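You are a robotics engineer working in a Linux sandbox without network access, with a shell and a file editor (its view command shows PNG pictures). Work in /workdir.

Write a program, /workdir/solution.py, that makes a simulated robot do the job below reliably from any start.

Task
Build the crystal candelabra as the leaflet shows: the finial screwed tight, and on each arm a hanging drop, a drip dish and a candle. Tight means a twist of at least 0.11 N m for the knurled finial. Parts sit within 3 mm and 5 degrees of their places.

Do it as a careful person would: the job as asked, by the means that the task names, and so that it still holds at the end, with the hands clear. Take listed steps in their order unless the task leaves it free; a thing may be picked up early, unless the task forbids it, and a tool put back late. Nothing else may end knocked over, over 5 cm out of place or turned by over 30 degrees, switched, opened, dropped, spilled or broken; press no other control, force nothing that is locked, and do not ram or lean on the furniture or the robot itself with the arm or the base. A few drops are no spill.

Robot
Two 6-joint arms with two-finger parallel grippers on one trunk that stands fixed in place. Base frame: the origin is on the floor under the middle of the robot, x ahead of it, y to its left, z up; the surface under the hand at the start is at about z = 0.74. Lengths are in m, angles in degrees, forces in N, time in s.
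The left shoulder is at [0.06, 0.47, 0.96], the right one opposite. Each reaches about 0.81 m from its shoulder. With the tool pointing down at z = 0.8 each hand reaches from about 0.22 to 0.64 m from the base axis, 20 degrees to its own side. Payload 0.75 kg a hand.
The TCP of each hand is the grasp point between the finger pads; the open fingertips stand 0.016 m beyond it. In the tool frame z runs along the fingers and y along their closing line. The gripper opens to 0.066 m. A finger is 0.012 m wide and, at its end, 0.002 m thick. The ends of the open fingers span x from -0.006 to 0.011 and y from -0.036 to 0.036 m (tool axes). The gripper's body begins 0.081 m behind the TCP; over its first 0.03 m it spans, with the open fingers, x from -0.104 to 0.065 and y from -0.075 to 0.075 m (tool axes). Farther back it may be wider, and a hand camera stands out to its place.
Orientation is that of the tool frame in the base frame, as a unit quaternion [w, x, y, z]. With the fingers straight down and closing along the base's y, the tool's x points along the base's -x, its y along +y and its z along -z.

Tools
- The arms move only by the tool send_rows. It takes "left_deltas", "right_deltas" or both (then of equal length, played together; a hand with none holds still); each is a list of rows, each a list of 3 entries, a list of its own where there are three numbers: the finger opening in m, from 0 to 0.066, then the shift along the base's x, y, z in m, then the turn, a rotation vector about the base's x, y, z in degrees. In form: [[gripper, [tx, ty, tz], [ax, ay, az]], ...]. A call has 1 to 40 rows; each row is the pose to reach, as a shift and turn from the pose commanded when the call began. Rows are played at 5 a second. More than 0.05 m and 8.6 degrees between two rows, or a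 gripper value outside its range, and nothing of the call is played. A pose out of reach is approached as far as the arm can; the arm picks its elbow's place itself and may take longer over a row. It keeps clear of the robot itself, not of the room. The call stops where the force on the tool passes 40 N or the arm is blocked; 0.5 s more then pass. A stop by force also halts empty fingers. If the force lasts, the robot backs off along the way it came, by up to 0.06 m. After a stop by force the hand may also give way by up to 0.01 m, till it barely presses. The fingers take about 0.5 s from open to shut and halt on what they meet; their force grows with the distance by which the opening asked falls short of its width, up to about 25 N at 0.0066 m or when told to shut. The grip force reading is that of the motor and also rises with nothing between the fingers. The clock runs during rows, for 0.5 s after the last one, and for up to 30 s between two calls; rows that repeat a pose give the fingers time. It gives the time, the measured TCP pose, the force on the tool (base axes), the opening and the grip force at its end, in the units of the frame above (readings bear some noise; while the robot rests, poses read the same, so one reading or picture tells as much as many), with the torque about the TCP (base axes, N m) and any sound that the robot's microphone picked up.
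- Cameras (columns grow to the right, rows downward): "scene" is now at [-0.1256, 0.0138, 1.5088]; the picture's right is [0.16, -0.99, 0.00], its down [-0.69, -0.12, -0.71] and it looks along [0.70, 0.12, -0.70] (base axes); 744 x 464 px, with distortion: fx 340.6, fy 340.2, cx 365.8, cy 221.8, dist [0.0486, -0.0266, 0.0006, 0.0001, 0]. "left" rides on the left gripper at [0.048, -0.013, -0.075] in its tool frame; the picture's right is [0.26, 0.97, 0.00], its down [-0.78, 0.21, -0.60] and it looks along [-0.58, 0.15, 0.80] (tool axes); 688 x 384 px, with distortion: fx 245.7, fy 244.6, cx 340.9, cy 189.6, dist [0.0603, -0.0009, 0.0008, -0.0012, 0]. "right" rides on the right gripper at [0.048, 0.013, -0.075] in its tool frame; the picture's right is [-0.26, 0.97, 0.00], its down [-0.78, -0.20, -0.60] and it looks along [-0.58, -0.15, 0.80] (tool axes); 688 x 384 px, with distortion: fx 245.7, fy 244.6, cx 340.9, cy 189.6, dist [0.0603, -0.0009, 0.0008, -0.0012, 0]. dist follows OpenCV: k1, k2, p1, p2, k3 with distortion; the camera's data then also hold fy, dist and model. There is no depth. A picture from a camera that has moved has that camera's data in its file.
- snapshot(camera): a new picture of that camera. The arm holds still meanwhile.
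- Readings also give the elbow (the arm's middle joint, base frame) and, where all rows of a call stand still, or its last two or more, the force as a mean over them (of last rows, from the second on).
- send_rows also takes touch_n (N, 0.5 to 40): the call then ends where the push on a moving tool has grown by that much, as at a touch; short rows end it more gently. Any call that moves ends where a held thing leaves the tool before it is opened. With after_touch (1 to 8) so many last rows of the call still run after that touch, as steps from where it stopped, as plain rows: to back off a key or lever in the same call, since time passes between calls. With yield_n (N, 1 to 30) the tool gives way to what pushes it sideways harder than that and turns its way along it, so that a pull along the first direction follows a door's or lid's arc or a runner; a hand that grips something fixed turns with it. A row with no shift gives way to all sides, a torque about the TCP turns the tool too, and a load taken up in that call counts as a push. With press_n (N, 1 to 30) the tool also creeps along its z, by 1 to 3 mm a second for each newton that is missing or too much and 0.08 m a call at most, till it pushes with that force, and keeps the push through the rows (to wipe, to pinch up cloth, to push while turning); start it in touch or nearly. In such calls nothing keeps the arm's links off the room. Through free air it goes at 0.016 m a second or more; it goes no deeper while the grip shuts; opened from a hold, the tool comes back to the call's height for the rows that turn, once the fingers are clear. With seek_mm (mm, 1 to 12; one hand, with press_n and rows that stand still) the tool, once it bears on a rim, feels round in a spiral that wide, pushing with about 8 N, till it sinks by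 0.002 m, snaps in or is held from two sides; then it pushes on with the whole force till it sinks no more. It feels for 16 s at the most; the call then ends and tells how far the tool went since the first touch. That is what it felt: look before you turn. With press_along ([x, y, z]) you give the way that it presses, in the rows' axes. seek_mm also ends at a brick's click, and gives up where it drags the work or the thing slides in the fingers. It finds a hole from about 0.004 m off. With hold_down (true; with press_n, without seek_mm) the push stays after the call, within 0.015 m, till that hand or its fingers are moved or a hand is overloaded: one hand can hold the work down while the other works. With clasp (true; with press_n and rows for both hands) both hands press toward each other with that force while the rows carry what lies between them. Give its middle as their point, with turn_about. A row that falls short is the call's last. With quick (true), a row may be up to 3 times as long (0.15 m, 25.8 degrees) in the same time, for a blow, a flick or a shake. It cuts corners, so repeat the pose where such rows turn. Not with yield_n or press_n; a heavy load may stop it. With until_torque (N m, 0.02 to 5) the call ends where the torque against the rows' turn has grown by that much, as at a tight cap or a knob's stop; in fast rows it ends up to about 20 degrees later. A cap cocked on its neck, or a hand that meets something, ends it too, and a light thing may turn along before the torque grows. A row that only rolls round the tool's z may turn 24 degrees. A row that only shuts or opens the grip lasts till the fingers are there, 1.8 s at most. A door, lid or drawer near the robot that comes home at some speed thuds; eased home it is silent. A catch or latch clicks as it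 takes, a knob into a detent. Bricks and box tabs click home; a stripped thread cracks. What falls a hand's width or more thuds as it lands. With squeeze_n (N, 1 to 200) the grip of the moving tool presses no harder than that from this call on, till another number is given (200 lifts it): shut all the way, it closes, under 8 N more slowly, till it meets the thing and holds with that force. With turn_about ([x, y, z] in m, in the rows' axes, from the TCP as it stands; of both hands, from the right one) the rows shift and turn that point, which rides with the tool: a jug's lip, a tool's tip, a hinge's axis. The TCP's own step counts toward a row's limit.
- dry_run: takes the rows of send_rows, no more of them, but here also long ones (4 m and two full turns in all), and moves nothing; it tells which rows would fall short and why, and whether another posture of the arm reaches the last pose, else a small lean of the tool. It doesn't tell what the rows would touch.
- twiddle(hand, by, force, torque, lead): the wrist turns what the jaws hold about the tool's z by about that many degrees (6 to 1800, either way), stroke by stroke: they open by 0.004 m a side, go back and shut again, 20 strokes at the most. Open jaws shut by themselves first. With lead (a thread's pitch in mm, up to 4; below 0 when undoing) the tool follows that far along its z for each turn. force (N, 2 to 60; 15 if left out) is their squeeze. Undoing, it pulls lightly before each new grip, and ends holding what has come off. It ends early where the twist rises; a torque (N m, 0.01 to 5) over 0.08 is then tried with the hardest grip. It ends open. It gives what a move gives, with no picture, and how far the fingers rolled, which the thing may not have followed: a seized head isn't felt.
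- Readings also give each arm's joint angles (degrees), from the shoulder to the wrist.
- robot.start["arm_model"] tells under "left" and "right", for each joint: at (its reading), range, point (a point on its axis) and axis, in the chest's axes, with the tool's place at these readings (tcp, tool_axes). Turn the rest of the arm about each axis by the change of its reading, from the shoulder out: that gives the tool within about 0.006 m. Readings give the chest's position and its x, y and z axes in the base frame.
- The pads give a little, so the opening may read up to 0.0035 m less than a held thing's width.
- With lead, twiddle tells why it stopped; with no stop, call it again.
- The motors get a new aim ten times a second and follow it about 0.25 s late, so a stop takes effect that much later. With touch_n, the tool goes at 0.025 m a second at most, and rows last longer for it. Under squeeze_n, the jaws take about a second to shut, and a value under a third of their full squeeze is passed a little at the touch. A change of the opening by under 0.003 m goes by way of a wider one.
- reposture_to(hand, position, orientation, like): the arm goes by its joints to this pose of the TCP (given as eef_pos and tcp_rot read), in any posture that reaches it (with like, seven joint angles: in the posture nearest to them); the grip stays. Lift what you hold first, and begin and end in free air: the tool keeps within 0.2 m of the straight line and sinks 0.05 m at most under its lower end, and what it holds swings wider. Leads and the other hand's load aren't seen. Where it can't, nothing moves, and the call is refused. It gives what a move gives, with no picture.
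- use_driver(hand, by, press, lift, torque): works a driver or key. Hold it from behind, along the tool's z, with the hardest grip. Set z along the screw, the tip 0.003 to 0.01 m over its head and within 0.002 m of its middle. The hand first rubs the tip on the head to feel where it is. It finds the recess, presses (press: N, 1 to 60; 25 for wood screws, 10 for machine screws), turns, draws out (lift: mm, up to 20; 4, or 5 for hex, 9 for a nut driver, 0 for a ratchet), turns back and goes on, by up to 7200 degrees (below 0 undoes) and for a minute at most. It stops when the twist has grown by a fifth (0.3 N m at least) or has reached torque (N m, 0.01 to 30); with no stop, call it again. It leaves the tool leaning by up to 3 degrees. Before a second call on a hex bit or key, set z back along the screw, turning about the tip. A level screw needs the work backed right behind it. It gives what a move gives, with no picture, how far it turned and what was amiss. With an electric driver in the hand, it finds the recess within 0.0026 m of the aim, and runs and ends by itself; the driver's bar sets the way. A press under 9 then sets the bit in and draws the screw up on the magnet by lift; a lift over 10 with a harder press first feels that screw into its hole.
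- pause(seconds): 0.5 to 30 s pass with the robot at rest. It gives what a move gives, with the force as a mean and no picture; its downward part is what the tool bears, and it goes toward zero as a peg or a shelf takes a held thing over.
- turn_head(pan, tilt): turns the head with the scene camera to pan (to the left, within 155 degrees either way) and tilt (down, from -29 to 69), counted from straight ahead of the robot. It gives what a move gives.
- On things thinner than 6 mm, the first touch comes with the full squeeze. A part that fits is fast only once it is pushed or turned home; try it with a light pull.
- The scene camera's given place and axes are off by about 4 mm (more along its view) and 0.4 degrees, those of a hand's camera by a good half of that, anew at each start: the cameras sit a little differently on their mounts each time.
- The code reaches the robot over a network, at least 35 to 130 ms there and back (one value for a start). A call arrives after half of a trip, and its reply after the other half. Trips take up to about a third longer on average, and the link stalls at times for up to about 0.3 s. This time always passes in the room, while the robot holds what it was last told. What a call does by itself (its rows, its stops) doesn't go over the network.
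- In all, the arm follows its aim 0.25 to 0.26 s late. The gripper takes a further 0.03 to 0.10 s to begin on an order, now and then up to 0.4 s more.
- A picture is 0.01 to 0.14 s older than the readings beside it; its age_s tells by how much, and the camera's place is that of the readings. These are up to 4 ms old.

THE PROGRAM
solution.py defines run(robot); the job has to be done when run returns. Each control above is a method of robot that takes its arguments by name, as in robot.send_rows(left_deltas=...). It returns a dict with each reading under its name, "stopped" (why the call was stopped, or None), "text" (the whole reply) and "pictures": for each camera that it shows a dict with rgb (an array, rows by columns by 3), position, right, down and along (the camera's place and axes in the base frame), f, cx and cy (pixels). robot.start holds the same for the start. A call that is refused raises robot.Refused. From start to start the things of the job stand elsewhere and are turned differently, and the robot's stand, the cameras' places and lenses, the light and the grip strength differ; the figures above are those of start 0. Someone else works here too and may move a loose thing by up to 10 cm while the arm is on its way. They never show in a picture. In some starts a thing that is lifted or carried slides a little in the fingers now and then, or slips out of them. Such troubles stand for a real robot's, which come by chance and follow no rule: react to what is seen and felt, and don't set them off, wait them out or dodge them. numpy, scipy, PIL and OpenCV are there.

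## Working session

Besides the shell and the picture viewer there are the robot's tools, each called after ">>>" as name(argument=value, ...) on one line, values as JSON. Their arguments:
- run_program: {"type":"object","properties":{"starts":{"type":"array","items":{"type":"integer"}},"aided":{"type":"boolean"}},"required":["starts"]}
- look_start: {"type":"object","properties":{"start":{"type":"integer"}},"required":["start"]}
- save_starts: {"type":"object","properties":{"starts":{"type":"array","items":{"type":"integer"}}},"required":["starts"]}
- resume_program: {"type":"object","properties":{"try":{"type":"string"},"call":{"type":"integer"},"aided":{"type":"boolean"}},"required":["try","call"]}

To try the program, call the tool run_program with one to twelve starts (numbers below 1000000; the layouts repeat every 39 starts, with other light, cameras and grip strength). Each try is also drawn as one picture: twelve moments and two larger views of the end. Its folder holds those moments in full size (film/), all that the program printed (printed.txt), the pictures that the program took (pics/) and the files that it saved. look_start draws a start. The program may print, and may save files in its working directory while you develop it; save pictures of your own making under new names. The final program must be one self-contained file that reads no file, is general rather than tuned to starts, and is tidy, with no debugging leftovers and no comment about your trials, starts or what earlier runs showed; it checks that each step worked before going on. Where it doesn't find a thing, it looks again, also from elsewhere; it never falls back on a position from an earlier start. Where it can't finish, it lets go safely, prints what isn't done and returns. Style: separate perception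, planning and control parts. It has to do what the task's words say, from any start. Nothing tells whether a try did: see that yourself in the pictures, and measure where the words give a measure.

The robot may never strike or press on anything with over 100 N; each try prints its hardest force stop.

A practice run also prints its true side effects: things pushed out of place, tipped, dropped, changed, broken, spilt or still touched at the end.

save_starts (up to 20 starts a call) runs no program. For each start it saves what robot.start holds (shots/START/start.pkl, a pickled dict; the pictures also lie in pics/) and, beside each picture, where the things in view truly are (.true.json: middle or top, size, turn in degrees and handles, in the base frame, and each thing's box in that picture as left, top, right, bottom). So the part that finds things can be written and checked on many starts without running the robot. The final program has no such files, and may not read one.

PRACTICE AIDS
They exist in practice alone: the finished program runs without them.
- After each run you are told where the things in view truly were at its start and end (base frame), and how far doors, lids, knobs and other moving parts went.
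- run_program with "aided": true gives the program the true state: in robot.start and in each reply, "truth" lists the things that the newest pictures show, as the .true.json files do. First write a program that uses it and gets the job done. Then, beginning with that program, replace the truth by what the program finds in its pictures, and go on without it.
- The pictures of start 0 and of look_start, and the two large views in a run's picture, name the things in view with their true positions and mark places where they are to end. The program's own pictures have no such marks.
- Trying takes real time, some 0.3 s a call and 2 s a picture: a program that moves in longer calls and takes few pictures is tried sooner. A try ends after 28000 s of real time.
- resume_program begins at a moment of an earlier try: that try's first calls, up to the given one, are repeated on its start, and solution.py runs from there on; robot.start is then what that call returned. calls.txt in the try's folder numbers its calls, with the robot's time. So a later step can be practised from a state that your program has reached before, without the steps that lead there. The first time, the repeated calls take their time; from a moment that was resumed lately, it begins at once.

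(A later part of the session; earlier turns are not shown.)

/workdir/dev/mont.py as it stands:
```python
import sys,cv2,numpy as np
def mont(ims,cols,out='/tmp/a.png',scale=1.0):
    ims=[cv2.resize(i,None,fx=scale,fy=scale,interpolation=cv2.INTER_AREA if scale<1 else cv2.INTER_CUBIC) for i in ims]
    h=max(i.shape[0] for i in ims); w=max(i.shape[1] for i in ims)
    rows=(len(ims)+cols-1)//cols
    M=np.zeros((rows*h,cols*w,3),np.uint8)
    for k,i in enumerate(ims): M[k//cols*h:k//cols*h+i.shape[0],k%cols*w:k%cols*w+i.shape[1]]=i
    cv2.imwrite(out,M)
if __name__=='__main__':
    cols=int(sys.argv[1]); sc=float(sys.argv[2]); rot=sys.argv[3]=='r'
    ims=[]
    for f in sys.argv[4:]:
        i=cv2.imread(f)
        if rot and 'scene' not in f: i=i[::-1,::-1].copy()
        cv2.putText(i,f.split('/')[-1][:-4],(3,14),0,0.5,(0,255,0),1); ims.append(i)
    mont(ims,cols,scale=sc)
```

>>> run_program(starts=[0,2,4,6,9,13,17,20,22,27,33,36])

```text
start 0: the program ran to its end; ended at 62 s after 38 calls; force stops 0; side effects: none; picture: runs/012_start0/film.png
truly, at the start (base frame, m): candelabra stand middle [0.368, -0.024, 0.858], turned 82.0 degrees; scroll arm middle [0.3, 0.235, 0.804], turned -84.0 degrees; crystal drop middle [0.274, -0.226, 0.794], turned -90.0 degrees; pink drip dish middle [0.457, -0.478, 0.747], turned 10.0 degrees; cream candle middle [0.485, -0.225, 0.815], turned -90.0 degrees; scroll arm middle [0.407, 0.421, 0.759], turned -167.0 degrees; crystal drop middle [0.276, -0.306, 0.794], turned -90.0 degrees; pink drip dish middle [0.534, -0.093, 0.747], turned -167.0 degrees; cream candle middle [0.485, -0.305, 0.815], turned -90.0 degrees; scroll arm middle [0.401, 0.273, 0.77], turned -134.0 degrees; crystal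 drop middle [0.276, -0.386, 0.794], turned -90.0 degrees; pink drip dish middle [0.549, -0.424, 0.755], turned -41.0 degrees; cream candle middle [0.485, -0.385, 0.815], turned -90.0 degrees; pink glass column middle [0.564, 0.353, 0.792], turned -92.0 degrees; knurled finial middle [0.304, 0.501, 0.765], turned -176.0 degrees; candle board middle [0.385, -0.305, 0.764], turned -90.0 degrees
truly, at the end (base frame, m): candelabra stand middle [0.368, -0.024, 0.857], turned 82.0 degrees; scroll arm middle [0.3, 0.235, 0.804], turned -84.0 degrees; crystal drop middle [0.274, -0.226, 0.794], turned -90.0 degrees; pink drip dish middle [0.457, -0.478, 0.747], turned 10.0 degrees; cream candle middle [0.485, -0.225, 0.815], turned -90.0 degrees; scroll arm middle [0.407, 0.421, 0.759], turned -167.0 degrees; crystal drop middle [0.276, -0.306, 0.794], turned -90.0 degrees; pink drip dish middle [0.534, -0.093, 0.747], turned -167.0 degrees; cream candle middle [0.485, -0.305, 0.815], turned -90.0 degrees; scroll arm middle [0.401, 0.273, 0.77], turned -134.0 degrees; crystal drop middle [0.276, -0.386, 0.794], turned -90.0 degrees; pink drip dish middle [0.549, -0.424, 0.755], turned -41.0 degrees; cream candle middle [0.485, -0.385, 0.815], turned -90.0 degrees; pink glass column middle [0.564, 0.353, 0.792], turned -92.0 degrees; knurled finial middle [0.304, 0.501, 0.765], turned -176.0 degrees; arm board middle [0.396, 0.281, 0.764], turned -84.0 degrees

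start 2: the program ran to its end; ended at 64 s after 39 calls; force stops 0; side effects: none; picture: runs/012_start2/film.png
truly, at the start (base frame, m): candelabra stand middle [0.366, 0.2, 0.857], turned -113.0 degrees; scroll arm middle [0.293, 0.43, 0.804], turned -85.0 degrees; crystal drop middle [0.282, -0.012, 0.794], turned -88.0 degrees; pink drip dish middle [0.536, 0.242, 0.747], turned -108.0 degrees; cream candle middle [0.492, -0.002, 0.815], turned -88.0 degrees; scroll arm middle [0.393, 0.439, 0.804], turned -85.0 degrees; crystal drop middle [0.287, -0.091, 0.794], turned -88.0 degrees; pink drip dish middle [0.451, -0.265, 0.747], turned 177.0 degrees; cream candle middle [0.496, -0.082, 0.815], turned -88.0 degrees; scroll arm middle [0.492, 0.449, 0.804], turned -85.0 degrees; crystal drop middle [0.29, -0.171, 0.794], turned -88.0 degrees; pink drip dish middle [0.574, -0.147, 0.755], turned -23.0 degrees; cream candle middle [0.499, -0.162, 0.815], turned -88.0 degrees; pink glass column middle [0.472, 0.668, 0.792], turned -175.0 degrees; knurled finial middle [0.347, 0.713, 0.765], turned 72.0 degrees; candle board middle [0.396, -0.086, 0.764], turned -88.0 degrees
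truly, at the end (base frame, m): candelabra stand middle [0.366, 0.2, 0.857], turned -113.0 degrees; scroll arm middle [0.293, 0.43, 0.804], turned -85.0 degrees; crystal drop middle [0.282, -0.012, 0.794], turned -88.0 degrees; pink drip dish middle [0.536, 0.242, 0.747], turned -108.0 degrees; cream candle middle [0.492, -0.002, 0.815], turned -88.0 degrees; scroll arm middle [0.393, 0.439, 0.804], turned -85.0 degrees; crystal drop middle [0.287, -0.091, 0.794], turned -88.0 degrees; pink drip dish middle [0.451, -0.265, 0.747], turned 177.0 degrees; cream candle middle [0.496, -0.082, 0.815], turned -88.0 degrees; scroll arm middle [0.492, 0.449, 0.804], turned -85.0 degrees; crystal drop middle [0.29, -0.171, 0.794], turned -88.0 degrees; pink drip dish middle [0.574, -0.147, 0.755], turned -23.0 degrees; cream candle middle [0.499, -0.162, 0.815], turned -88.0 degrees; pink glass column middle [0.472, 0.668, 0.792], turned -175.0 degrees; knurled finial middle [0.347, 0.713, 0.765], turned 72.0 degrees; chutney middle [0.31, -0.62, 0.771], turned -103.0 degrees

start 4: the program ran to its end; ended at 64 s after 39 calls; force stops 0; side effects: none; picture: runs/012_start4/film.png
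truly, at the start (base frame, m): candelabra stand middle [0.486, 0.093, 0.857], turned 103.0 degrees; scroll arm middle [0.371, 0.404, 0.77], turned -118.0 degrees; crystal drop middle [0.301, -0.184, 0.794], turned -90.0 degrees; pink drip dish middle [0.412, -0.054, 0.747], turned -165.0 degrees; cream candle middle [0.511, -0.183, 0.815], turned -90.0 degrees; scroll arm middle [0.418, 0.33, 0.804], turned -92.0 degrees; crystal drop middle [0.302, -0.264, 0.794], turned -90.0 degrees; pink drip dish middle [0.404, -0.188, 0.761], turned -173.0 degrees; cream candle middle [0.511, -0.263, 0.815], turned -90.0 degrees; scroll arm middle [0.518, 0.327, 0.804], turned -92.0 degrees; crystal drop middle [0.302, -0.344, 0.794], turned -90.0 degrees; pink drip dish middle [0.354, -0.432, 0.747], turned -180.0 degrees; cream candle middle [0.511, -0.343, 0.815], turned -90.0 degrees; pink glass column middle [0.324, 0.54, 0.792], turned 14.0 degrees; knurled finial middle [0.571, 0.469, 0.779], turned -35.0 degrees; candle board middle [0.411, -0.263, 0.764], turned -90.0 degrees
truly, at the end (base frame, m): candelabra stand middle [0.486, 0.093, 0.857], turned 103.0 degrees; scroll arm middle [0.371, 0.404, 0.77], turned -118.0 degrees; crystal drop middle [0.301, -0.184, 0.794], turned -90.0 degrees; pink drip dish middle [0.412, -0.054, 0.747], turned -165.0 degrees; cream candle middle [0.511, -0.183, 0.815], turned -90.0 degrees; scroll arm middle [0.418, 0.33, 0.804], turned -92.0 degrees; crystal drop middle [0.302, -0.264, 0.794], turned -90.0 degrees; pink drip dish middle [0.404, -0.188, 0.761], turned -173.0 degrees; cream candle middle [0.511, -0.263, 0.815], turned -90.0 degrees; scroll arm middle [0.518, 0.327, 0.804], turned -92.0 degrees; crystal drop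 middle [0.302, -0.344, 0.794], turned -90.0 degrees; pink drip dish middle [0.354, -0.432, 0.747], turned -180.0 degrees; cream candle middle [0.511, -0.343, 0.815], turned -90.0 degrees; pink glass column middle [0.324, 0.54, 0.792], turned 14.0 degrees; knurled finial middle [0.571, 0.469, 0.779], turned -35.0 degrees; arm board middle [0.42, 0.367, 0.764], turned -92.0 degrees

start 6: the program ran to its end; ended at 63 s after 39 calls; force stops 0; side effects: none; picture: runs/012_start6/film.png
truly, at the start (base frame, m): candelabra stand middle [0.502, 0.117, 0.857], turned -9.0 degrees; scroll arm middle [0.364, 0.401, 0.804], turned -89.0 degrees; crystal drop middle [0.367, -0.087, 0.794], turned -93.0 degrees; pink drip dish middle [0.42, -0.389, 0.747], turned -138.0 degrees; cream candle middle [0.577, -0.096, 0.815], turned -93.0 degrees; scroll arm middle [0.412, 0.478, 0.77], turned -62.0 degrees; crystal drop middle [0.364, -0.167, 0.794], turned -93.0 degrees; pink drip dish middle [0.433, -0.207, 0.761], turned -159.0 degrees; cream candle middle [0.573, -0.176, 0.815], turned -93.0 degrees; scroll arm middle [0.568, 0.437, 0.793], turned 82.0 degrees; crystal drop middle [0.361, -0.247, 0.794], turned -93.0 degrees; pink drip dish middle [0.668, -0.213, 0.747], turned -33.0 degrees; cream candle middle [0.57, -0.256, 0.815], turned -93.0 degrees; pink glass column middle [0.431, 0.26, 0.792], turned 148.0 degrees; knurled finial middle [0.341, 0.521, 0.779], turned -77.0 degrees; candle board middle [0.474, -0.171, 0.764], turned -93.0 degrees
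truly, at the end (base frame, m): candelabra stand middle [0.502, 0.117, 0.857], turned -9.0 degrees; scroll arm middle [0.364, 0.401, 0.804], turned -89.0 degrees; crystal drop middle [0.367, -0.087, 0.794], turned -93.0 degrees; pink drip dish middle [0.42, -0.389, 0.747], turned -138.0 degrees; cream candle middle [0.577, -0.096, 0.815], turned -93.0 degrees; scroll arm middle [0.412, 0.478, 0.77], turned -62.0 degrees; crystal drop middle [0.364, -0.167, 0.794], turned -93.0 degrees; pink drip dish middle [0.433, -0.207, 0.761], turned -159.0 degrees; cream candle middle [0.573, -0.176, 0.815], turned -93.0 degrees; scroll arm middle [0.568, 0.437, 0.793], turned 82.0 degrees; crystal drop middle [0.361, -0.247, 0.794], turned -93.0 degrees; pink drip dish middle [0.668, -0.213, 0.747], turned -33.0 degrees; cream candle middle [0.57, -0.256, 0.815], turned -93.0 degrees; pink glass column middle [0.431, 0.26, 0.792], turned 148.0 degrees; knurled finial middle [0.341, 0.521, 0.779], turned -77.0 degrees; arm board middle [0.463, 0.44, 0.764], turned -89.0 degrees

start 9: the program ran to its end; ended at 62 s after 39 calls; force stops 0; side effects: none; picture: runs/012_start9/film.png
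truly, at the start (base frame, m): candelabra stand middle [0.507, 0.104, 0.857], turned -102.0 degrees; scroll arm middle [0.355, 0.326, 0.793], turned 115.0 degrees; crystal drop middle [0.325, -0.166, 0.794], turned -90.0 degrees; pink drip dish middle [0.306, 0.034, 0.747], turned 179.0 degrees; cream candle middle [0.535, -0.166, 0.815], turned -90.0 degrees; scroll arm middle [0.437, 0.33, 0.804], turned -90.0 degrees; crystal drop middle [0.326, -0.246, 0.794], turned -90.0 degrees; pink drip dish middle [0.567, -0.057, 0.747], turned -118.0 degrees; cream candle middle [0.535, -0.246, 0.815], turned -90.0 degrees; scroll arm middle [0.57, 0.342, 0.77], turned -123.0 degrees; crystal drop middle [0.326, -0.326, 0.794], turned -90.0 degrees; pink drip dish middle [0.448, -0.424, 0.747], turned -124.0 degrees; cream candle middle [0.535, -0.326, 0.815], turned -90.0 degrees; pink glass column middle [0.436, 0.544, 0.756], turned 10.0 degrees; knurled finial middle [0.513, 0.538, 0.765], turned -170.0 degrees; arm board middle [0.437, 0.367, 0.764], turned -90.0 degrees
truly, at the end (base frame, m): candelabra stand middle [0.507, 0.104, 0.857], turned -102.0 degrees; scroll arm middle [0.355, 0.326, 0.793], turned 115.0 degrees; crystal drop middle [0.325, -0.166, 0.794], turned -90.0 degrees; pink drip dish middle [0.306, 0.034, 0.747], turned 179.0 degrees; cream candle middle [0.535, -0.166, 0.815], turned -90.0 degrees; scroll arm middle [0.437, 0.33, 0.804], turned -90.0 degrees; crystal drop middle [0.326, -0.246, 0.794], turned -90.0 degrees; pink drip dish middle [0.567, -0.057, 0.747], turned -118.0 degrees; cream candle middle [0.535, -0.246, 0.815], turned -90.0 degrees; scroll arm middle [0.57, 0.342, 0.77], turned -123.0 degrees; crystal drop middle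 [0.326, -0.326, 0.794], turned -90.0 degrees; pink drip dish middle [0.448, -0.424, 0.747], turned -124.0 degrees; cream candle middle [0.535, -0.326, 0.815], turned -90.0 degrees; pink glass column middle [0.436, 0.544, 0.756], turned 10.0 degrees; knurled finial middle [0.513, 0.538, 0.765], turned -170.0 degrees; arm board middle [0.437, 0.367, 0.764], turned -90.0 degrees

start 13: the program ran to its end; ended at 65 s after 39 calls; force stops 0; side effects: none; picture: runs/012_start13/film.png
truly, at the start (base frame, m): candelabra stand middle [0.395, 0.046, 0.857], turned 119.0 degrees; scroll arm middle [0.338, 0.321, 0.804], turned -92.0 degrees; crystal drop middle [0.325, -0.225, 0.794], turned -90.0 degrees; pink drip dish middle [0.536, -0.147, 0.747], turned 11.0 degrees; cream candle middle [0.535, -0.225, 0.815], turned -90.0 degrees; scroll arm middle [0.438, 0.318, 0.804], turned -92.0 degrees; crystal drop middle [0.326, -0.305, 0.794], turned -90.0 degrees; pink drip dish middle [0.323, -0.118, 0.747], turned 45.0 degrees; cream candle middle [0.535, -0.305, 0.815], turned -90.0 degrees; scroll arm middle [0.538, 0.315, 0.804], turned -92.0 degrees; crystal drop middle [0.326, -0.385, 0.794], turned -90.0 degrees; pink drip dish middle [0.381, -0.478, 0.747], turned -170.0 degrees; cream candle middle [0.535, -0.385, 0.815], turned -90.0 degrees; pink glass column middle [0.444, 0.434, 0.806], turned -78.0 degrees; knurled finial middle [0.373, 0.514, 0.765], turned 29.0 degrees; candle board middle [0.435, -0.305, 0.764], turned -90.0 degrees
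truly, at the end (base frame, m): candelabra stand middle [0.395, 0.046, 0.857], turned 119.0 degrees; scroll arm middle [0.338, 0.321, 0.804], turned -92.0 degrees; crystal drop middle [0.325, -0.225, 0.794], turned -90.0 degrees; pink drip dish middle [0.536, -0.147, 0.747], turned 11.0 degrees; cream candle middle [0.535, -0.225, 0.815], turned -90.0 degrees; scroll arm middle [0.438, 0.318, 0.804], turned -92.0 degrees; crystal drop middle [0.326, -0.305, 0.794], turned -90.0 degrees; pink drip dish middle [0.323, -0.118, 0.747], turned 45.0 degrees; cream candle middle [0.535, -0.305, 0.815], turned -90.0 degrees; scroll arm middle [0.538, 0.315, 0.804], turned -92.0 degrees; crystal drop middle [0.326, -0.385, 0.794], turned -90.0 degrees; pink drip dish middle [0.381, -0.478, 0.747], turned -170.0 degrees; cream candle middle [0.535, -0.385, 0.815], turned -90.0 degrees; pink glass column middle [0.444, 0.434, 0.806], turned -78.0 degrees; knurled finial middle [0.373, 0.514, 0.765], turned 29.0 degrees; arm board middle [0.439, 0.355, 0.764], turned -92.0 degrees

start 17: the program ran to its end; ended at 61 s after 39 calls; force stops 0; side effects: none; picture: runs/012_start17/film.png
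truly, at the start (base frame, m): candelabra stand middle [0.483, 0.116, 0.857], turned 118.0 degrees; scroll arm middle [0.346, 0.417, 0.804], turned -82.0 degrees; crystal drop middle [0.319, -0.136, 0.794], turned -91.0 degrees; pink drip dish middle [0.309, 0.181, 0.747], turned -18.0 degrees; cream candle middle [0.53, -0.141, 0.815], turned -91.0 degrees; scroll arm middle [0.457, 0.381, 0.768], turned 72.0 degrees; crystal drop middle [0.318, -0.216, 0.794], turned -91.0 degrees; pink drip dish middle [0.34, -0.062, 0.747], turned -96.0 degrees; cream candle middle [0.528, -0.221, 0.815], turned -91.0 degrees; scroll arm middle [0.544, 0.444, 0.804], turned -82.0 degrees; crystal drop middle [0.316, -0.296, 0.794], turned -91.0 degrees; pink drip dish middle [0.431, -0.251, 0.761], turned 10.0 degrees; cream candle middle [0.525, -0.301, 0.815], turned -91.0 degrees; pink glass column middle [0.534, 0.554, 0.806], turned 159.0 degrees; knurled finial middle [0.595, 0.472, 0.779], turned -89.0 degrees; candle board middle [0.428, -0.218, 0.764], turned -91.0 degrees
truly, at the end (base frame, m): candelabra stand middle [0.483, 0.116, 0.857], turned 118.0 degrees; scroll arm middle [0.346, 0.417, 0.804], turned -82.0 degrees; crystal drop middle [0.319, -0.136, 0.794], turned -91.0 degrees; pink drip dish middle [0.309, 0.181, 0.747], turned -18.0 degrees; cream candle middle [0.53, -0.141, 0.815], turned -91.0 degrees; scroll arm middle [0.457, 0.381, 0.768], turned 72.0 degrees; crystal drop middle [0.318, -0.216, 0.794], turned -91.0 degrees; pink drip dish middle [0.34, -0.062, 0.747], turned -96.0 degrees; cream candle middle [0.528, -0.221, 0.815], turned -91.0 degrees; scroll arm middle [0.544, 0.444, 0.804], turned -82.0 degrees; crystal drop middle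 [0.316, -0.296, 0.794], turned -91.0 degrees; pink drip dish middle [0.431, -0.251, 0.761], turned 10.0 degrees; cream candle middle [0.525, -0.301, 0.815], turned -91.0 degrees; pink glass column middle [0.534, 0.554, 0.806], turned 159.0 degrees; knurled finial middle [0.595, 0.472, 0.779], turned -89.0 degrees; arm board middle [0.44, 0.468, 0.764], turned -82.0 degrees

start 20: the program ran to its end; ended at 59 s after 39 calls; force stops 0; side effects: none; picture: runs/012_start20/film.png
truly, at the start (base frame, m): candelabra stand middle [0.46, -0.031, 0.857], turned -89.0 degrees; scroll arm middle [0.344, 0.297, 0.804], turned -86.0 degrees; crystal drop middle [0.324, -0.176, 0.794], turned -90.0 degrees; pink drip dish middle [0.422, -0.438, 0.747], turned 107.0 degrees; cream candle middle [0.535, -0.175, 0.815], turned -90.0 degrees; scroll arm middle [0.412, 0.397, 0.77], turned 73.0 degrees; crystal drop middle [0.326, -0.256, 0.794], turned -90.0 degrees; pink drip dish middle [0.307, 0.039, 0.747], turned 173.0 degrees; cream candle middle [0.535, -0.255, 0.815], turned -90.0 degrees; scroll arm middle [0.543, 0.31, 0.804], turned -86.0 degrees; crystal drop middle [0.326, -0.336, 0.794], turned -90.0 degrees; pink drip dish middle [0.39, -0.333, 0.761], turned -11.0 degrees; cream candle middle [0.535, -0.335, 0.815], turned -90.0 degrees; pink glass column middle [0.38, 0.565, 0.792], turned 52.0 degrees; knurled finial middle [0.644, 0.308, 0.753], turned 93.0 degrees; candle board middle [0.435, -0.255, 0.764], turned -90.0 degrees
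truly, at the end (base frame, m): candelabra stand middle [0.46, -0.031, 0.857], turned -89.0 degrees; scroll arm middle [0.344, 0.297, 0.804], turned -86.0 degrees; crystal drop middle [0.324, -0.176, 0.794], turned -90.0 degrees; pink drip dish middle [0.422, -0.438, 0.747], turned 107.0 degrees; cream candle middle [0.535, -0.175, 0.815], turned -90.0 degrees; scroll arm middle [0.412, 0.397, 0.77], turned 73.0 degrees; crystal drop middle [0.326, -0.256, 0.794], turned -90.0 degrees; pink drip dish middle [0.307, 0.039, 0.747], turned 173.0 degrees; cream candle middle [0.535, -0.255, 0.815], turned -90.0 degrees; scroll arm middle [0.543, 0.31, 0.804], turned -86.0 degrees; crystal drop middle [0.326, -0.336, 0.794], turned -90.0 degrees; pink drip dish middle [0.39, -0.333, 0.761], turned -11.0 degrees; cream candle middle [0.535, -0.335, 0.815], turned -90.0 degrees; pink glass column middle [0.38, 0.565, 0.792], turned 52.0 degrees; knurled finial middle [0.644, 0.308, 0.753], turned 93.0 degrees; arm board middle [0.441, 0.34, 0.764], turned -86.0 degrees

start 22: the program ran to its end; ended at 61 s after 38 calls; force stops 0; side effects: none; picture: runs/012_start22/film.png
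truly, at the start (base frame, m): candelabra stand middle [0.37, 0.198, 0.857], turned 164.0 degrees; scroll arm middle [0.338, 0.424, 0.804], turned -95.0 degrees; crystal drop middle [0.348, -0.047, 0.794], turned -103.0 degrees; pink drip dish middle [0.394, -0.275, 0.755], turned 17.0 degrees; cream candle middle [0.553, -0.095, 0.815], turned -103.0 degrees; scroll arm middle [0.451, 0.355, 0.768], turned 57.0 degrees; crystal drop middle [0.331, -0.125, 0.794], turned -103.0 degrees; pink drip dish middle [0.585, 0.065, 0.747], turned 103.0 degrees; cream candle middle [0.535, -0.173, 0.815], turned -103.0 degrees; scroll arm middle [0.538, 0.408, 0.804], turned -95.0 degrees; crystal drop middle [0.312, -0.203, 0.794], turned -103.0 degrees; pink drip dish middle [0.615, -0.206, 0.751], turned 165.0 degrees; cream candle middle [0.516, -0.251, 0.815], turned -103.0 degrees; pink glass column middle [0.411, 0.536, 0.806], turned -9.0 degrees; knurled finial middle [0.598, 0.496, 0.779], turned 133.0 degrees; chutney middle [0.36, -0.67, 0.771], turned -103.0 degrees
truly, at the end (base frame, m): candelabra stand middle [0.37, 0.198, 0.857], turned 164.0 degrees; scroll arm middle [0.338, 0.424, 0.804], turned -95.0 degrees; crystal drop middle [0.348, -0.047, 0.794], turned -103.0 degrees; pink drip dish middle [0.394, -0.275, 0.755], turned 17.0 degrees; cream candle middle [0.553, -0.095, 0.815], turned -103.0 degrees; scroll arm middle [0.451, 0.355, 0.768], turned 57.0 degrees; crystal drop middle [0.331, -0.125, 0.794], turned -103.0 degrees; pink drip dish middle [0.585, 0.065, 0.747], turned 103.0 degrees; cream candle middle [0.535, -0.173, 0.815], turned -103.0 degrees; scroll arm middle [0.538, 0.408, 0.804], turned -95.0 degrees; crystal drop middle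 [0.312, -0.203, 0.794], turned -103.0 degrees; pink drip dish middle [0.615, -0.206, 0.751], turned 165.0 degrees; cream candle middle [0.516, -0.251, 0.815], turned -103.0 degrees; pink glass column middle [0.411, 0.536, 0.806], turned -9.0 degrees; knurled finial middle [0.598, 0.496, 0.779], turned 133.0 degrees; arm board middle [0.441, 0.453, 0.764], turned -95.0 degrees

start 27: the program ran to its end; ended at 62 s after 38 calls; force stops 0; side effects: none; picture: runs/012_start27/film.png
truly, at the start (base frame, m): candelabra stand middle [0.522, 0.157, 0.857], turned 94.0 degrees; scroll arm middle [0.317, 0.362, 0.804], turned -91.0 degrees; crystal drop middle [0.303, -0.101, 0.794], turned -90.0 degrees; pink drip dish middle [0.372, 0.199, 0.747], turned -55.0 degrees; cream candle middle [0.514, -0.1, 0.815], turned -90.0 degrees; scroll arm middle [0.399, 0.378, 0.78], turned -106.0 degrees; crystal drop middle [0.305, -0.181, 0.794], turned -90.0 degrees; pink drip dish middle [0.332, -0.036, 0.752], turned 43.0 degrees; cream candle middle [0.514, -0.18, 0.815], turned -90.0 degrees; scroll arm middle [0.517, 0.357, 0.804], turned -91.0 degrees; crystal drop middle [0.305, -0.261, 0.794], turned -90.0 degrees; pink drip dish middle [0.449, -0.076, 0.761], turned -59.0 degrees; cream candle middle [0.515, -0.26, 0.815], turned -90.0 degrees; pink glass column middle [0.527, 0.59, 0.792], turned 172.0 degrees; knurled finial middle [0.376, 0.574, 0.765], turned -126.0 degrees; candle board middle [0.414, -0.18, 0.764], turned -90.0 degrees
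truly, at the end (base frame, m): candelabra stand middle [0.522, 0.157, 0.857], turned 94.0 degrees; scroll arm middle [0.317, 0.362, 0.804], turned -91.0 degrees; crystal drop middle [0.303, -0.101, 0.794], turned -90.0 degrees; pink drip dish middle [0.372, 0.199, 0.747], turned -55.0 degrees; cream candle middle [0.514, -0.1, 0.815], turned -90.0 degrees; scroll arm middle [0.399, 0.378, 0.78], turned -106.0 degrees; crystal drop middle [0.305, -0.181, 0.794], turned -90.0 degrees; pink drip dish middle [0.332, -0.036, 0.752], turned 43.0 degrees; cream candle middle [0.514, -0.18, 0.815], turned -90.0 degrees; scroll arm middle [0.517, 0.357, 0.804], turned -91.0 degrees; crystal drop middle [0.305, -0.261, 0.794], turned -90.0 degrees; pink drip dish middle [0.449, -0.076, 0.761], turned -59.0 degrees; cream candle middle [0.515, -0.26, 0.815], turned -90.0 degrees; pink glass column middle [0.527, 0.59, 0.792], turned 172.0 degrees; knurled finial middle [0.376, 0.574, 0.765], turned -126.0 degrees; arm board middle [0.418, 0.397, 0.764], turned -91.0 degrees

start 33: the program ran to its end; ended at 61 s after 38 calls; force stops 0; side effects: none; picture: runs/012_start33/film.png
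truly, at the start (base frame, m): candelabra stand middle [0.427, 0.04, 0.857], turned -94.0 degrees; scroll arm middle [0.325, 0.335, 0.804], turned -96.0 degrees; crystal drop middle [0.306, -0.172, 0.794], turned -88.0 degrees; pink drip dish middle [0.581, -0.056, 0.747], turned 119.0 degrees; cream candle middle [0.516, -0.164, 0.815], turned -88.0 degrees; scroll arm middle [0.425, 0.325, 0.804], turned -96.0 degrees; crystal drop middle [0.309, -0.252, 0.794], turned -88.0 degrees; pink drip dish middle [0.303, -0.398, 0.751], turned -170.0 degrees; cream candle middle [0.519, -0.244, 0.815], turned -88.0 degrees; scroll arm middle [0.524, 0.315, 0.804], turned -96.0 degrees; crystal drop middle [0.312, -0.332, 0.794], turned -88.0 degrees; pink drip dish middle [0.586, -0.242, 0.758], turned -109.0 degrees; cream candle middle [0.521, -0.324, 0.815], turned -88.0 degrees; pink glass column middle [0.413, 0.188, 0.792], turned 124.0 degrees; knurled finial middle [0.557, 0.45, 0.779], turned -160.0 degrees; candle board middle [0.419, -0.248, 0.764], turned -88.0 degrees
truly, at the end (base frame, m): candelabra stand middle [0.427, 0.04, 0.857], turned -94.0 degrees; scroll arm middle [0.325, 0.335, 0.804], turned -96.0 degrees; crystal drop middle [0.306, -0.172, 0.794], turned -88.0 degrees; pink drip dish middle [0.581, -0.056, 0.747], turned 119.0 degrees; cream candle middle [0.516, -0.164, 0.815], turned -88.0 degrees; scroll arm middle [0.425, 0.325, 0.804], turned -96.0 degrees; crystal drop middle [0.309, -0.252, 0.794], turned -88.0 degrees; pink drip dish middle [0.303, -0.398, 0.751], turned -170.0 degrees; cream candle middle [0.519, -0.244, 0.815], turned -88.0 degrees; scroll arm middle [0.524, 0.315, 0.804], turned -96.0 degrees; crystal drop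 middle [0.312, -0.332, 0.794], turned -88.0 degrees; pink drip dish middle [0.586, -0.242, 0.758], turned -109.0 degrees; cream candle middle [0.521, -0.324, 0.815], turned -88.0 degrees; pink glass column middle [0.413, 0.188, 0.792], turned 124.0 degrees; knurled finial middle [0.557, 0.45, 0.779], turned -160.0 degrees; arm board middle [0.429, 0.362, 0.764], turned -96.0 degrees

start 36: the program ran to its end; ended at 64 s after 39 calls; force stops 0; side effects: none; picture: runs/012_start36/film.png
truly, at the start (base frame, m): candelabra stand middle [0.431, 0.063, 0.857], turned 51.0 degrees; scroll arm middle [0.337, 0.348, 0.804], turned -91.0 degrees; crystal drop middle [0.3, -0.19, 0.794], turned -87.0 degrees; pink drip dish middle [0.378, -0.193, 0.761], turned 161.0 degrees; cream candle middle [0.51, -0.179, 0.815], turned -87.0 degrees; scroll arm middle [0.437, 0.347, 0.804], turned -91.0 degrees; crystal drop middle [0.305, -0.27, 0.794], turned -87.0 degrees; pink drip dish middle [0.582, -0.24, 0.757], turned 128.0 degrees; cream candle middle [0.514, -0.258, 0.815], turned -87.0 degrees; scroll arm middle [0.529, 0.263, 0.771], turned 155.0 degrees; crystal drop middle [0.31, -0.35, 0.794], turned -87.0 degrees; pink drip dish middle [0.555, -0.098, 0.747], turned -14.0 degrees; cream candle middle [0.519, -0.338, 0.815], turned -87.0 degrees; pink glass column middle [0.51, 0.219, 0.792], turned -179.0 degrees; knurled finial middle [0.577, 0.436, 0.779], turned 91.0 degrees; candle board middle [0.414, -0.264, 0.764], turned -87.0 degrees
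truly, at the end (base frame, m): candelabra stand middle [0.431, 0.063, 0.857], turned 51.0 degrees; scroll arm middle [0.337, 0.348, 0.804], turned -91.0 degrees; crystal drop middle [0.3, -0.19, 0.794], turned -87.0 degrees; pink drip dish middle [0.378, -0.193, 0.761], turned 161.0 degrees; cream candle middle [0.51, -0.179, 0.815], turned -87.0 degrees; scroll arm middle [0.437, 0.347, 0.804], turned -91.0 degrees; crystal drop middle [0.305, -0.27, 0.794], turned -87.0 degrees; pink drip dish middle [0.582, -0.24, 0.757], turned 128.0 degrees; cream candle middle [0.514, -0.258, 0.815], turned -87.0 degrees; scroll arm middle [0.529, 0.263, 0.771], turned 155.0 degrees; crystal drop middle [0.31, -0.35, 0.794], turned -87.0 degrees; pink drip dish middle [0.555, -0.098, 0.747], turned -14.0 degrees; cream candle middle [0.519, -0.338, 0.815], turned -87.0 degrees; pink glass column middle [0.51, 0.219, 0.792], turned -179.0 degrees; knurled finial middle [0.577, 0.436, 0.779], turned 91.0 degrees; arm board middle [0.437, 0.384, 0.764], turned -91.0 degrees
```

```bash
cd /workdir; cat runs/012_start0/log.txt; grep -h fine runs/012_start{2,4}/log.txt; grep -h stopped runs/012_*/log.txt; ls runs/012_start0/pics; python dev/mont.py 3 0.75 r runs/012_start{0,2,4,6,9,13,17,20,22,27,33,36}/pics/*[1-9]_scene.png
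```

```text
[0] left [ 56.2  47.4  28.5  -1.2 104.4  57.9] (array([ -1.4, -36.1, 114.7,  -1.5,  91.5,   8.5]), np.float64(23.50820642952084))
[1] err [-1.8 -1.  -2.4  1.4  1.5 -1.7] [[-1.82, -0.14, -2.37, 0.0, 1.43, -1.66], [0.18, 1.01, 0.41, 0.25, 0.45, 0.1]]
[1] right [ 19.6 -16.4 106.8  -0.2  90.1  19.3] (array([ -1.4, -36.1, 114.7,  -1.5,  91.5,   8.5]), np.float64(23.50820642952084))
[2] err [-0.5 -0.1 -0.1  0.   0.1 -0.3] [[-0.53, 0.61, -0.13, 0.02, 0.1, -0.28], [0.2, 1.17, 0.35, 0.25, 0.4, 0.1]]
[6] left (array([-1.4,  7.8, 83.9, -0. , 88.3,  8.6]), np.float64(26.727941111310315)) err [1.45, 0.43, 1.27, 1.49, -0.44, 1.24] [[-0.91, 0.13, -1.5, 1.46, 1.04, -0.88], [-0.31, 0.86, 0.8, 0.22, 0.41, -0.27]]
[8] left (array([32.7, 21.3, 62.5, -0. , 96.2,  7.7]), np.float64(18.806325924359925)) err [-0.06, 0.11, 0.15, -0.39, 0.02, 0.89] [[-0.96, 0.23, -1.37, 1.23, 1.05, -0.16], [-0.31, 0.85, 0.82, 0.07, 0.4, -0.14]]
[10] left (array([ 53.6,  -7.9, 101.5,  -4.9,  77.7,  29.2]), np.float64(37.28681178512866)) err [-0.02, -0.62, 0.98, -0.22, -0.28, -1.31] [[-0.98, -0.18, -0.62, 1.11, 0.84, -1.0], [-0.3, 0.64, 0.59, 0.04, 0.32, 0.26]]
[12] left (array([ -1.4, -36.1, 114.7,  -1.5,  91.5,   8.5]), np.float64(23.50820642952084)) err [0.48, 0.05, -1.29, 0.27, 0.98, -0.3] [[-0.63, -0.14, -1.77, 1.24, 1.56, -1.24], [-0.18, 0.64, 0.72, -0.08, 0.07, 0.21]]
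[14] right (array([-1.4,  7.8, 83.9, -0. , 88.3,  8.6]), np.float64(26.727941111310315)) err [0.52, -0.24, 1.01, 0.35, -0.68, 0.15] [[-0.18, 0.39, 0.55, 0.25, -0.36, -0.19], [0.03, 1.19, 0.67, 0.14, 0.18, 0.06]]
[16] right (array([32.7, 21.3, 62.5, -0. , 96.2,  7.7]), np.float64(18.806325924359925)) err [0.27, 0.54, -0.38, -0.31, 0.32, 0.17] [[-0.07, 0.88, 0.21, 0.07, -0.18, -0.1], [-0.01, 1.14, 0.63, 0.02, 0.05, 0.11]]
[18] right (array([ 53.6,  -7.9, 101.5,  -4.9,  77.7,  29.2]), np.float64(37.28681178512866)) err [-0.14, -0.44, 0.03, 0.05, 0.4, -0.21] [[-0.11, 0.59, 0.23, 0.09, 0.02, -0.24], [0.01, 0.98, 0.63, 0.03, 0.22, 0.14]]
[20] right (array([ -1.4, -36.1, 114.7,  -1.5,  91.5,   8.5]), np.float64(23.50820642952084)) err [0.18, -0.84, -0.23, -0.04, -0.09, 0.18] [[-0.03, -0.16, 0.03, 0.07, -0.06, -0.1], [0.09, 0.89, 0.65, 0.05, 0.23, 0.17]]
[22] fine 20 0 [0.52, 0.57, -0.64] [-0.44, -0.37, 0.08]
[23] fine 20 1 [-0.08, 0.07, -0.04] [-0.09, 0.14, -0.02]
[24] fine 5 0 [-2.1, -0.81, -8.86] [0.36, 1.1, 0.01]
[25] fine 5 1 [-1.0, -2.91, -1.46] [0.07, 0.57, -0.47]
[26] fine 5 2 [-0.6, -3.61, -0.76] [-0.05, 0.24, -0.13]
[27] fine 2 0 [-0.18, -2.48, 2.4] [-0.18, -0.31, -0.0]
[28] fine 2 1 [0.42, 0.02, -2.0] [0.0, 0.0, -0.0]
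[29] fine 2 2 [0.02, -0.08, -0.3] [-0.07, 0.13, -0.13]
[30] fine 1 0 [0.4, -0.46, 1.27] [-0.34, -0.04, -0.15]
[31] fine 1 1 [-1.2, -0.16, -0.23] [-0.15, 0.26, -0.26]
[32] fine 1 2 [-1.0, -0.56, 0.27] [-0.17, 0.15, -0.25]
[33] fine 5 0 [0.09, -0.69, 2.35] [-0.38, -0.28, -0.28]
[34] fine 5 1 [-0.41, -0.49, 1.25] [-0.37, -0.04, 0.07]
[35] fine 5 2 [-0.91, -0.59, 0.45] [-0.17, 0.15, -0.25]
[36] fine 2 0 [0.62, 0.43, -1.34] [-0.11, 0.16, 0.23]
[37] fine 2 1 [0.12, -0.57, 0.26] [0.02, 0.11, -0.0]
[38] fine 2 2 [0.42, -0.57, 0.56] [0.0, 0.0, 0.0]
[22] fine 20 0 [1.42, -1.93, 0.86] [-0.3, -0.4, -0.13]
[23] fine 20 1 [-2.88, -3.43, -2.04] [0.22, 0.18, -0.44]
[24] fine 20 2 [-3.38, -4.83, 0.46] [0.08, 0.1, -0.45]
[25] fine 5 0 [-3.9, -5.61, -4.56] [0.32, 0.64, -0.43]
[26] fine 5 1 [-2.2, -7.61, -0.66] [-0.08, 0.02, -0.24]
[27] fine 5 2 [-3.9, -5.41, -1.86] [-0.03, 0.24, -0.24]
[28] fine 2 0 [-0.38, 0.02, 0.0] [-0.27, -0.17, -0.02]
[29] fine 2 1 [-0.98, 0.82, -0.1] [0.01, -0.0, -0.11]
[30] fine 2 2 [-0.98, 1.62, 0.1] [0.0, 0.01, 0.02]
[31] fine 1 0 [1.0, 2.14, -0.63] [-0.07, 0.13, -0.13]
[32] fine 1 1 [-0.8, -0.56, -0.23] [-0.07, 0.13, -0.13]
[33] fine 1 2 [0.9, 1.14, 0.87] [-0.05, -0.09, 0.25]
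[34] fine 5 0 [-0.91, -0.89, -1.05] [0.18, 0.08, -0.32]
[35] fine 5 1 [0.09, 0.21, -0.55] [-0.01, -0.11, -0.11]
[36] fine 5 2 [-0.21, 0.11, 0.95] [0.13, -0.03, -0.1]
[37] fine 2 0 [-0.48, 1.23, 0.46] [-0.01, -0.11, -0.11]
[38] fine 2 1 [-0.28, -0.47, 0.76] [0.14, -0.03, -0.21]
[39] fine 2 2 [0.52, 0.53, 0.76] [0.19, -0.14, 0.17]
[22] fine 20 0 [0.42, -2.33, 0.36] [0.35, -0.08, -0.07]
[23] fine 20 1 [-3.18, -2.43, -5.34] [0.5, 0.95, -0.42]
[24] fine 20 2 [-1.78, -4.03, -0.84] [0.07, 0.45, -0.69]
[25] fine 5 0 [-2.7, -2.31, -4.86] [0.24, 0.76, -0.58]
[26] fine 5 1 [-2.1, -3.31, -2.56] [0.13, 0.32, -0.45]
[27] fine 5 2 [-1.6, -3.21, 0.24] [0.02, -0.12, -0.33]
[28] fine 2 0 [-2.38, -3.58, 0.6] [-0.15, 0.02, -0.61]
[29] fine 2 1 [-0.08, 0.32, 0.3] [0.21, -0.16, -0.08]
[30] fine 2 2 [-0.18, -0.18, 0.3] [-0.14, -0.09, -0.01]
[31] fine 1 0 [0.3, -0.56, 0.37] [-0.17, -0.19, 0.1]
[32] fine 1 1 [-0.1, -0.46, 0.07] [-0.02, -0.11, 0.0]
[33] fine 1 2 [-0.6, -0.16, 0.17] [-0.01, 0.02, 0.13]
[34] fine 5 0 [-0.21, 0.71, 1.45] [0.02, 0.11, -0.0]
[35] fine 5 1 [-1.11, 1.21, -2.35] [0.08, 0.35, 0.01]
[36] fine 5 2 [-1.31, 1.21, -1.85] [0.09, 0.34, -0.1]
[37] fine 2 0 [0.62, 0.13, 3.16] [-0.49, -0.59, 0.09]
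[38] fine 2 1 [0.82, -0.17, 2.06] [-0.1, -0.44, 0.01]
[39] fine 2 2 [0.52, -1.17, -0.64] [-0.08, 0.15, 0.01]
000_left.json
000_left.png
000_right.json
000_right.png
000_scene.json
000_scene.png
005_scene.json
005_scene.png
006_left.json
006_left.png
008_left.json
008_left.png
011_left.json
011_left.png
013_left.json
013_left.png
016_right.json
016_right.png
018_right.json
018_right.png
021_right.json
021_right.png
023_right.json
023_right.png
```

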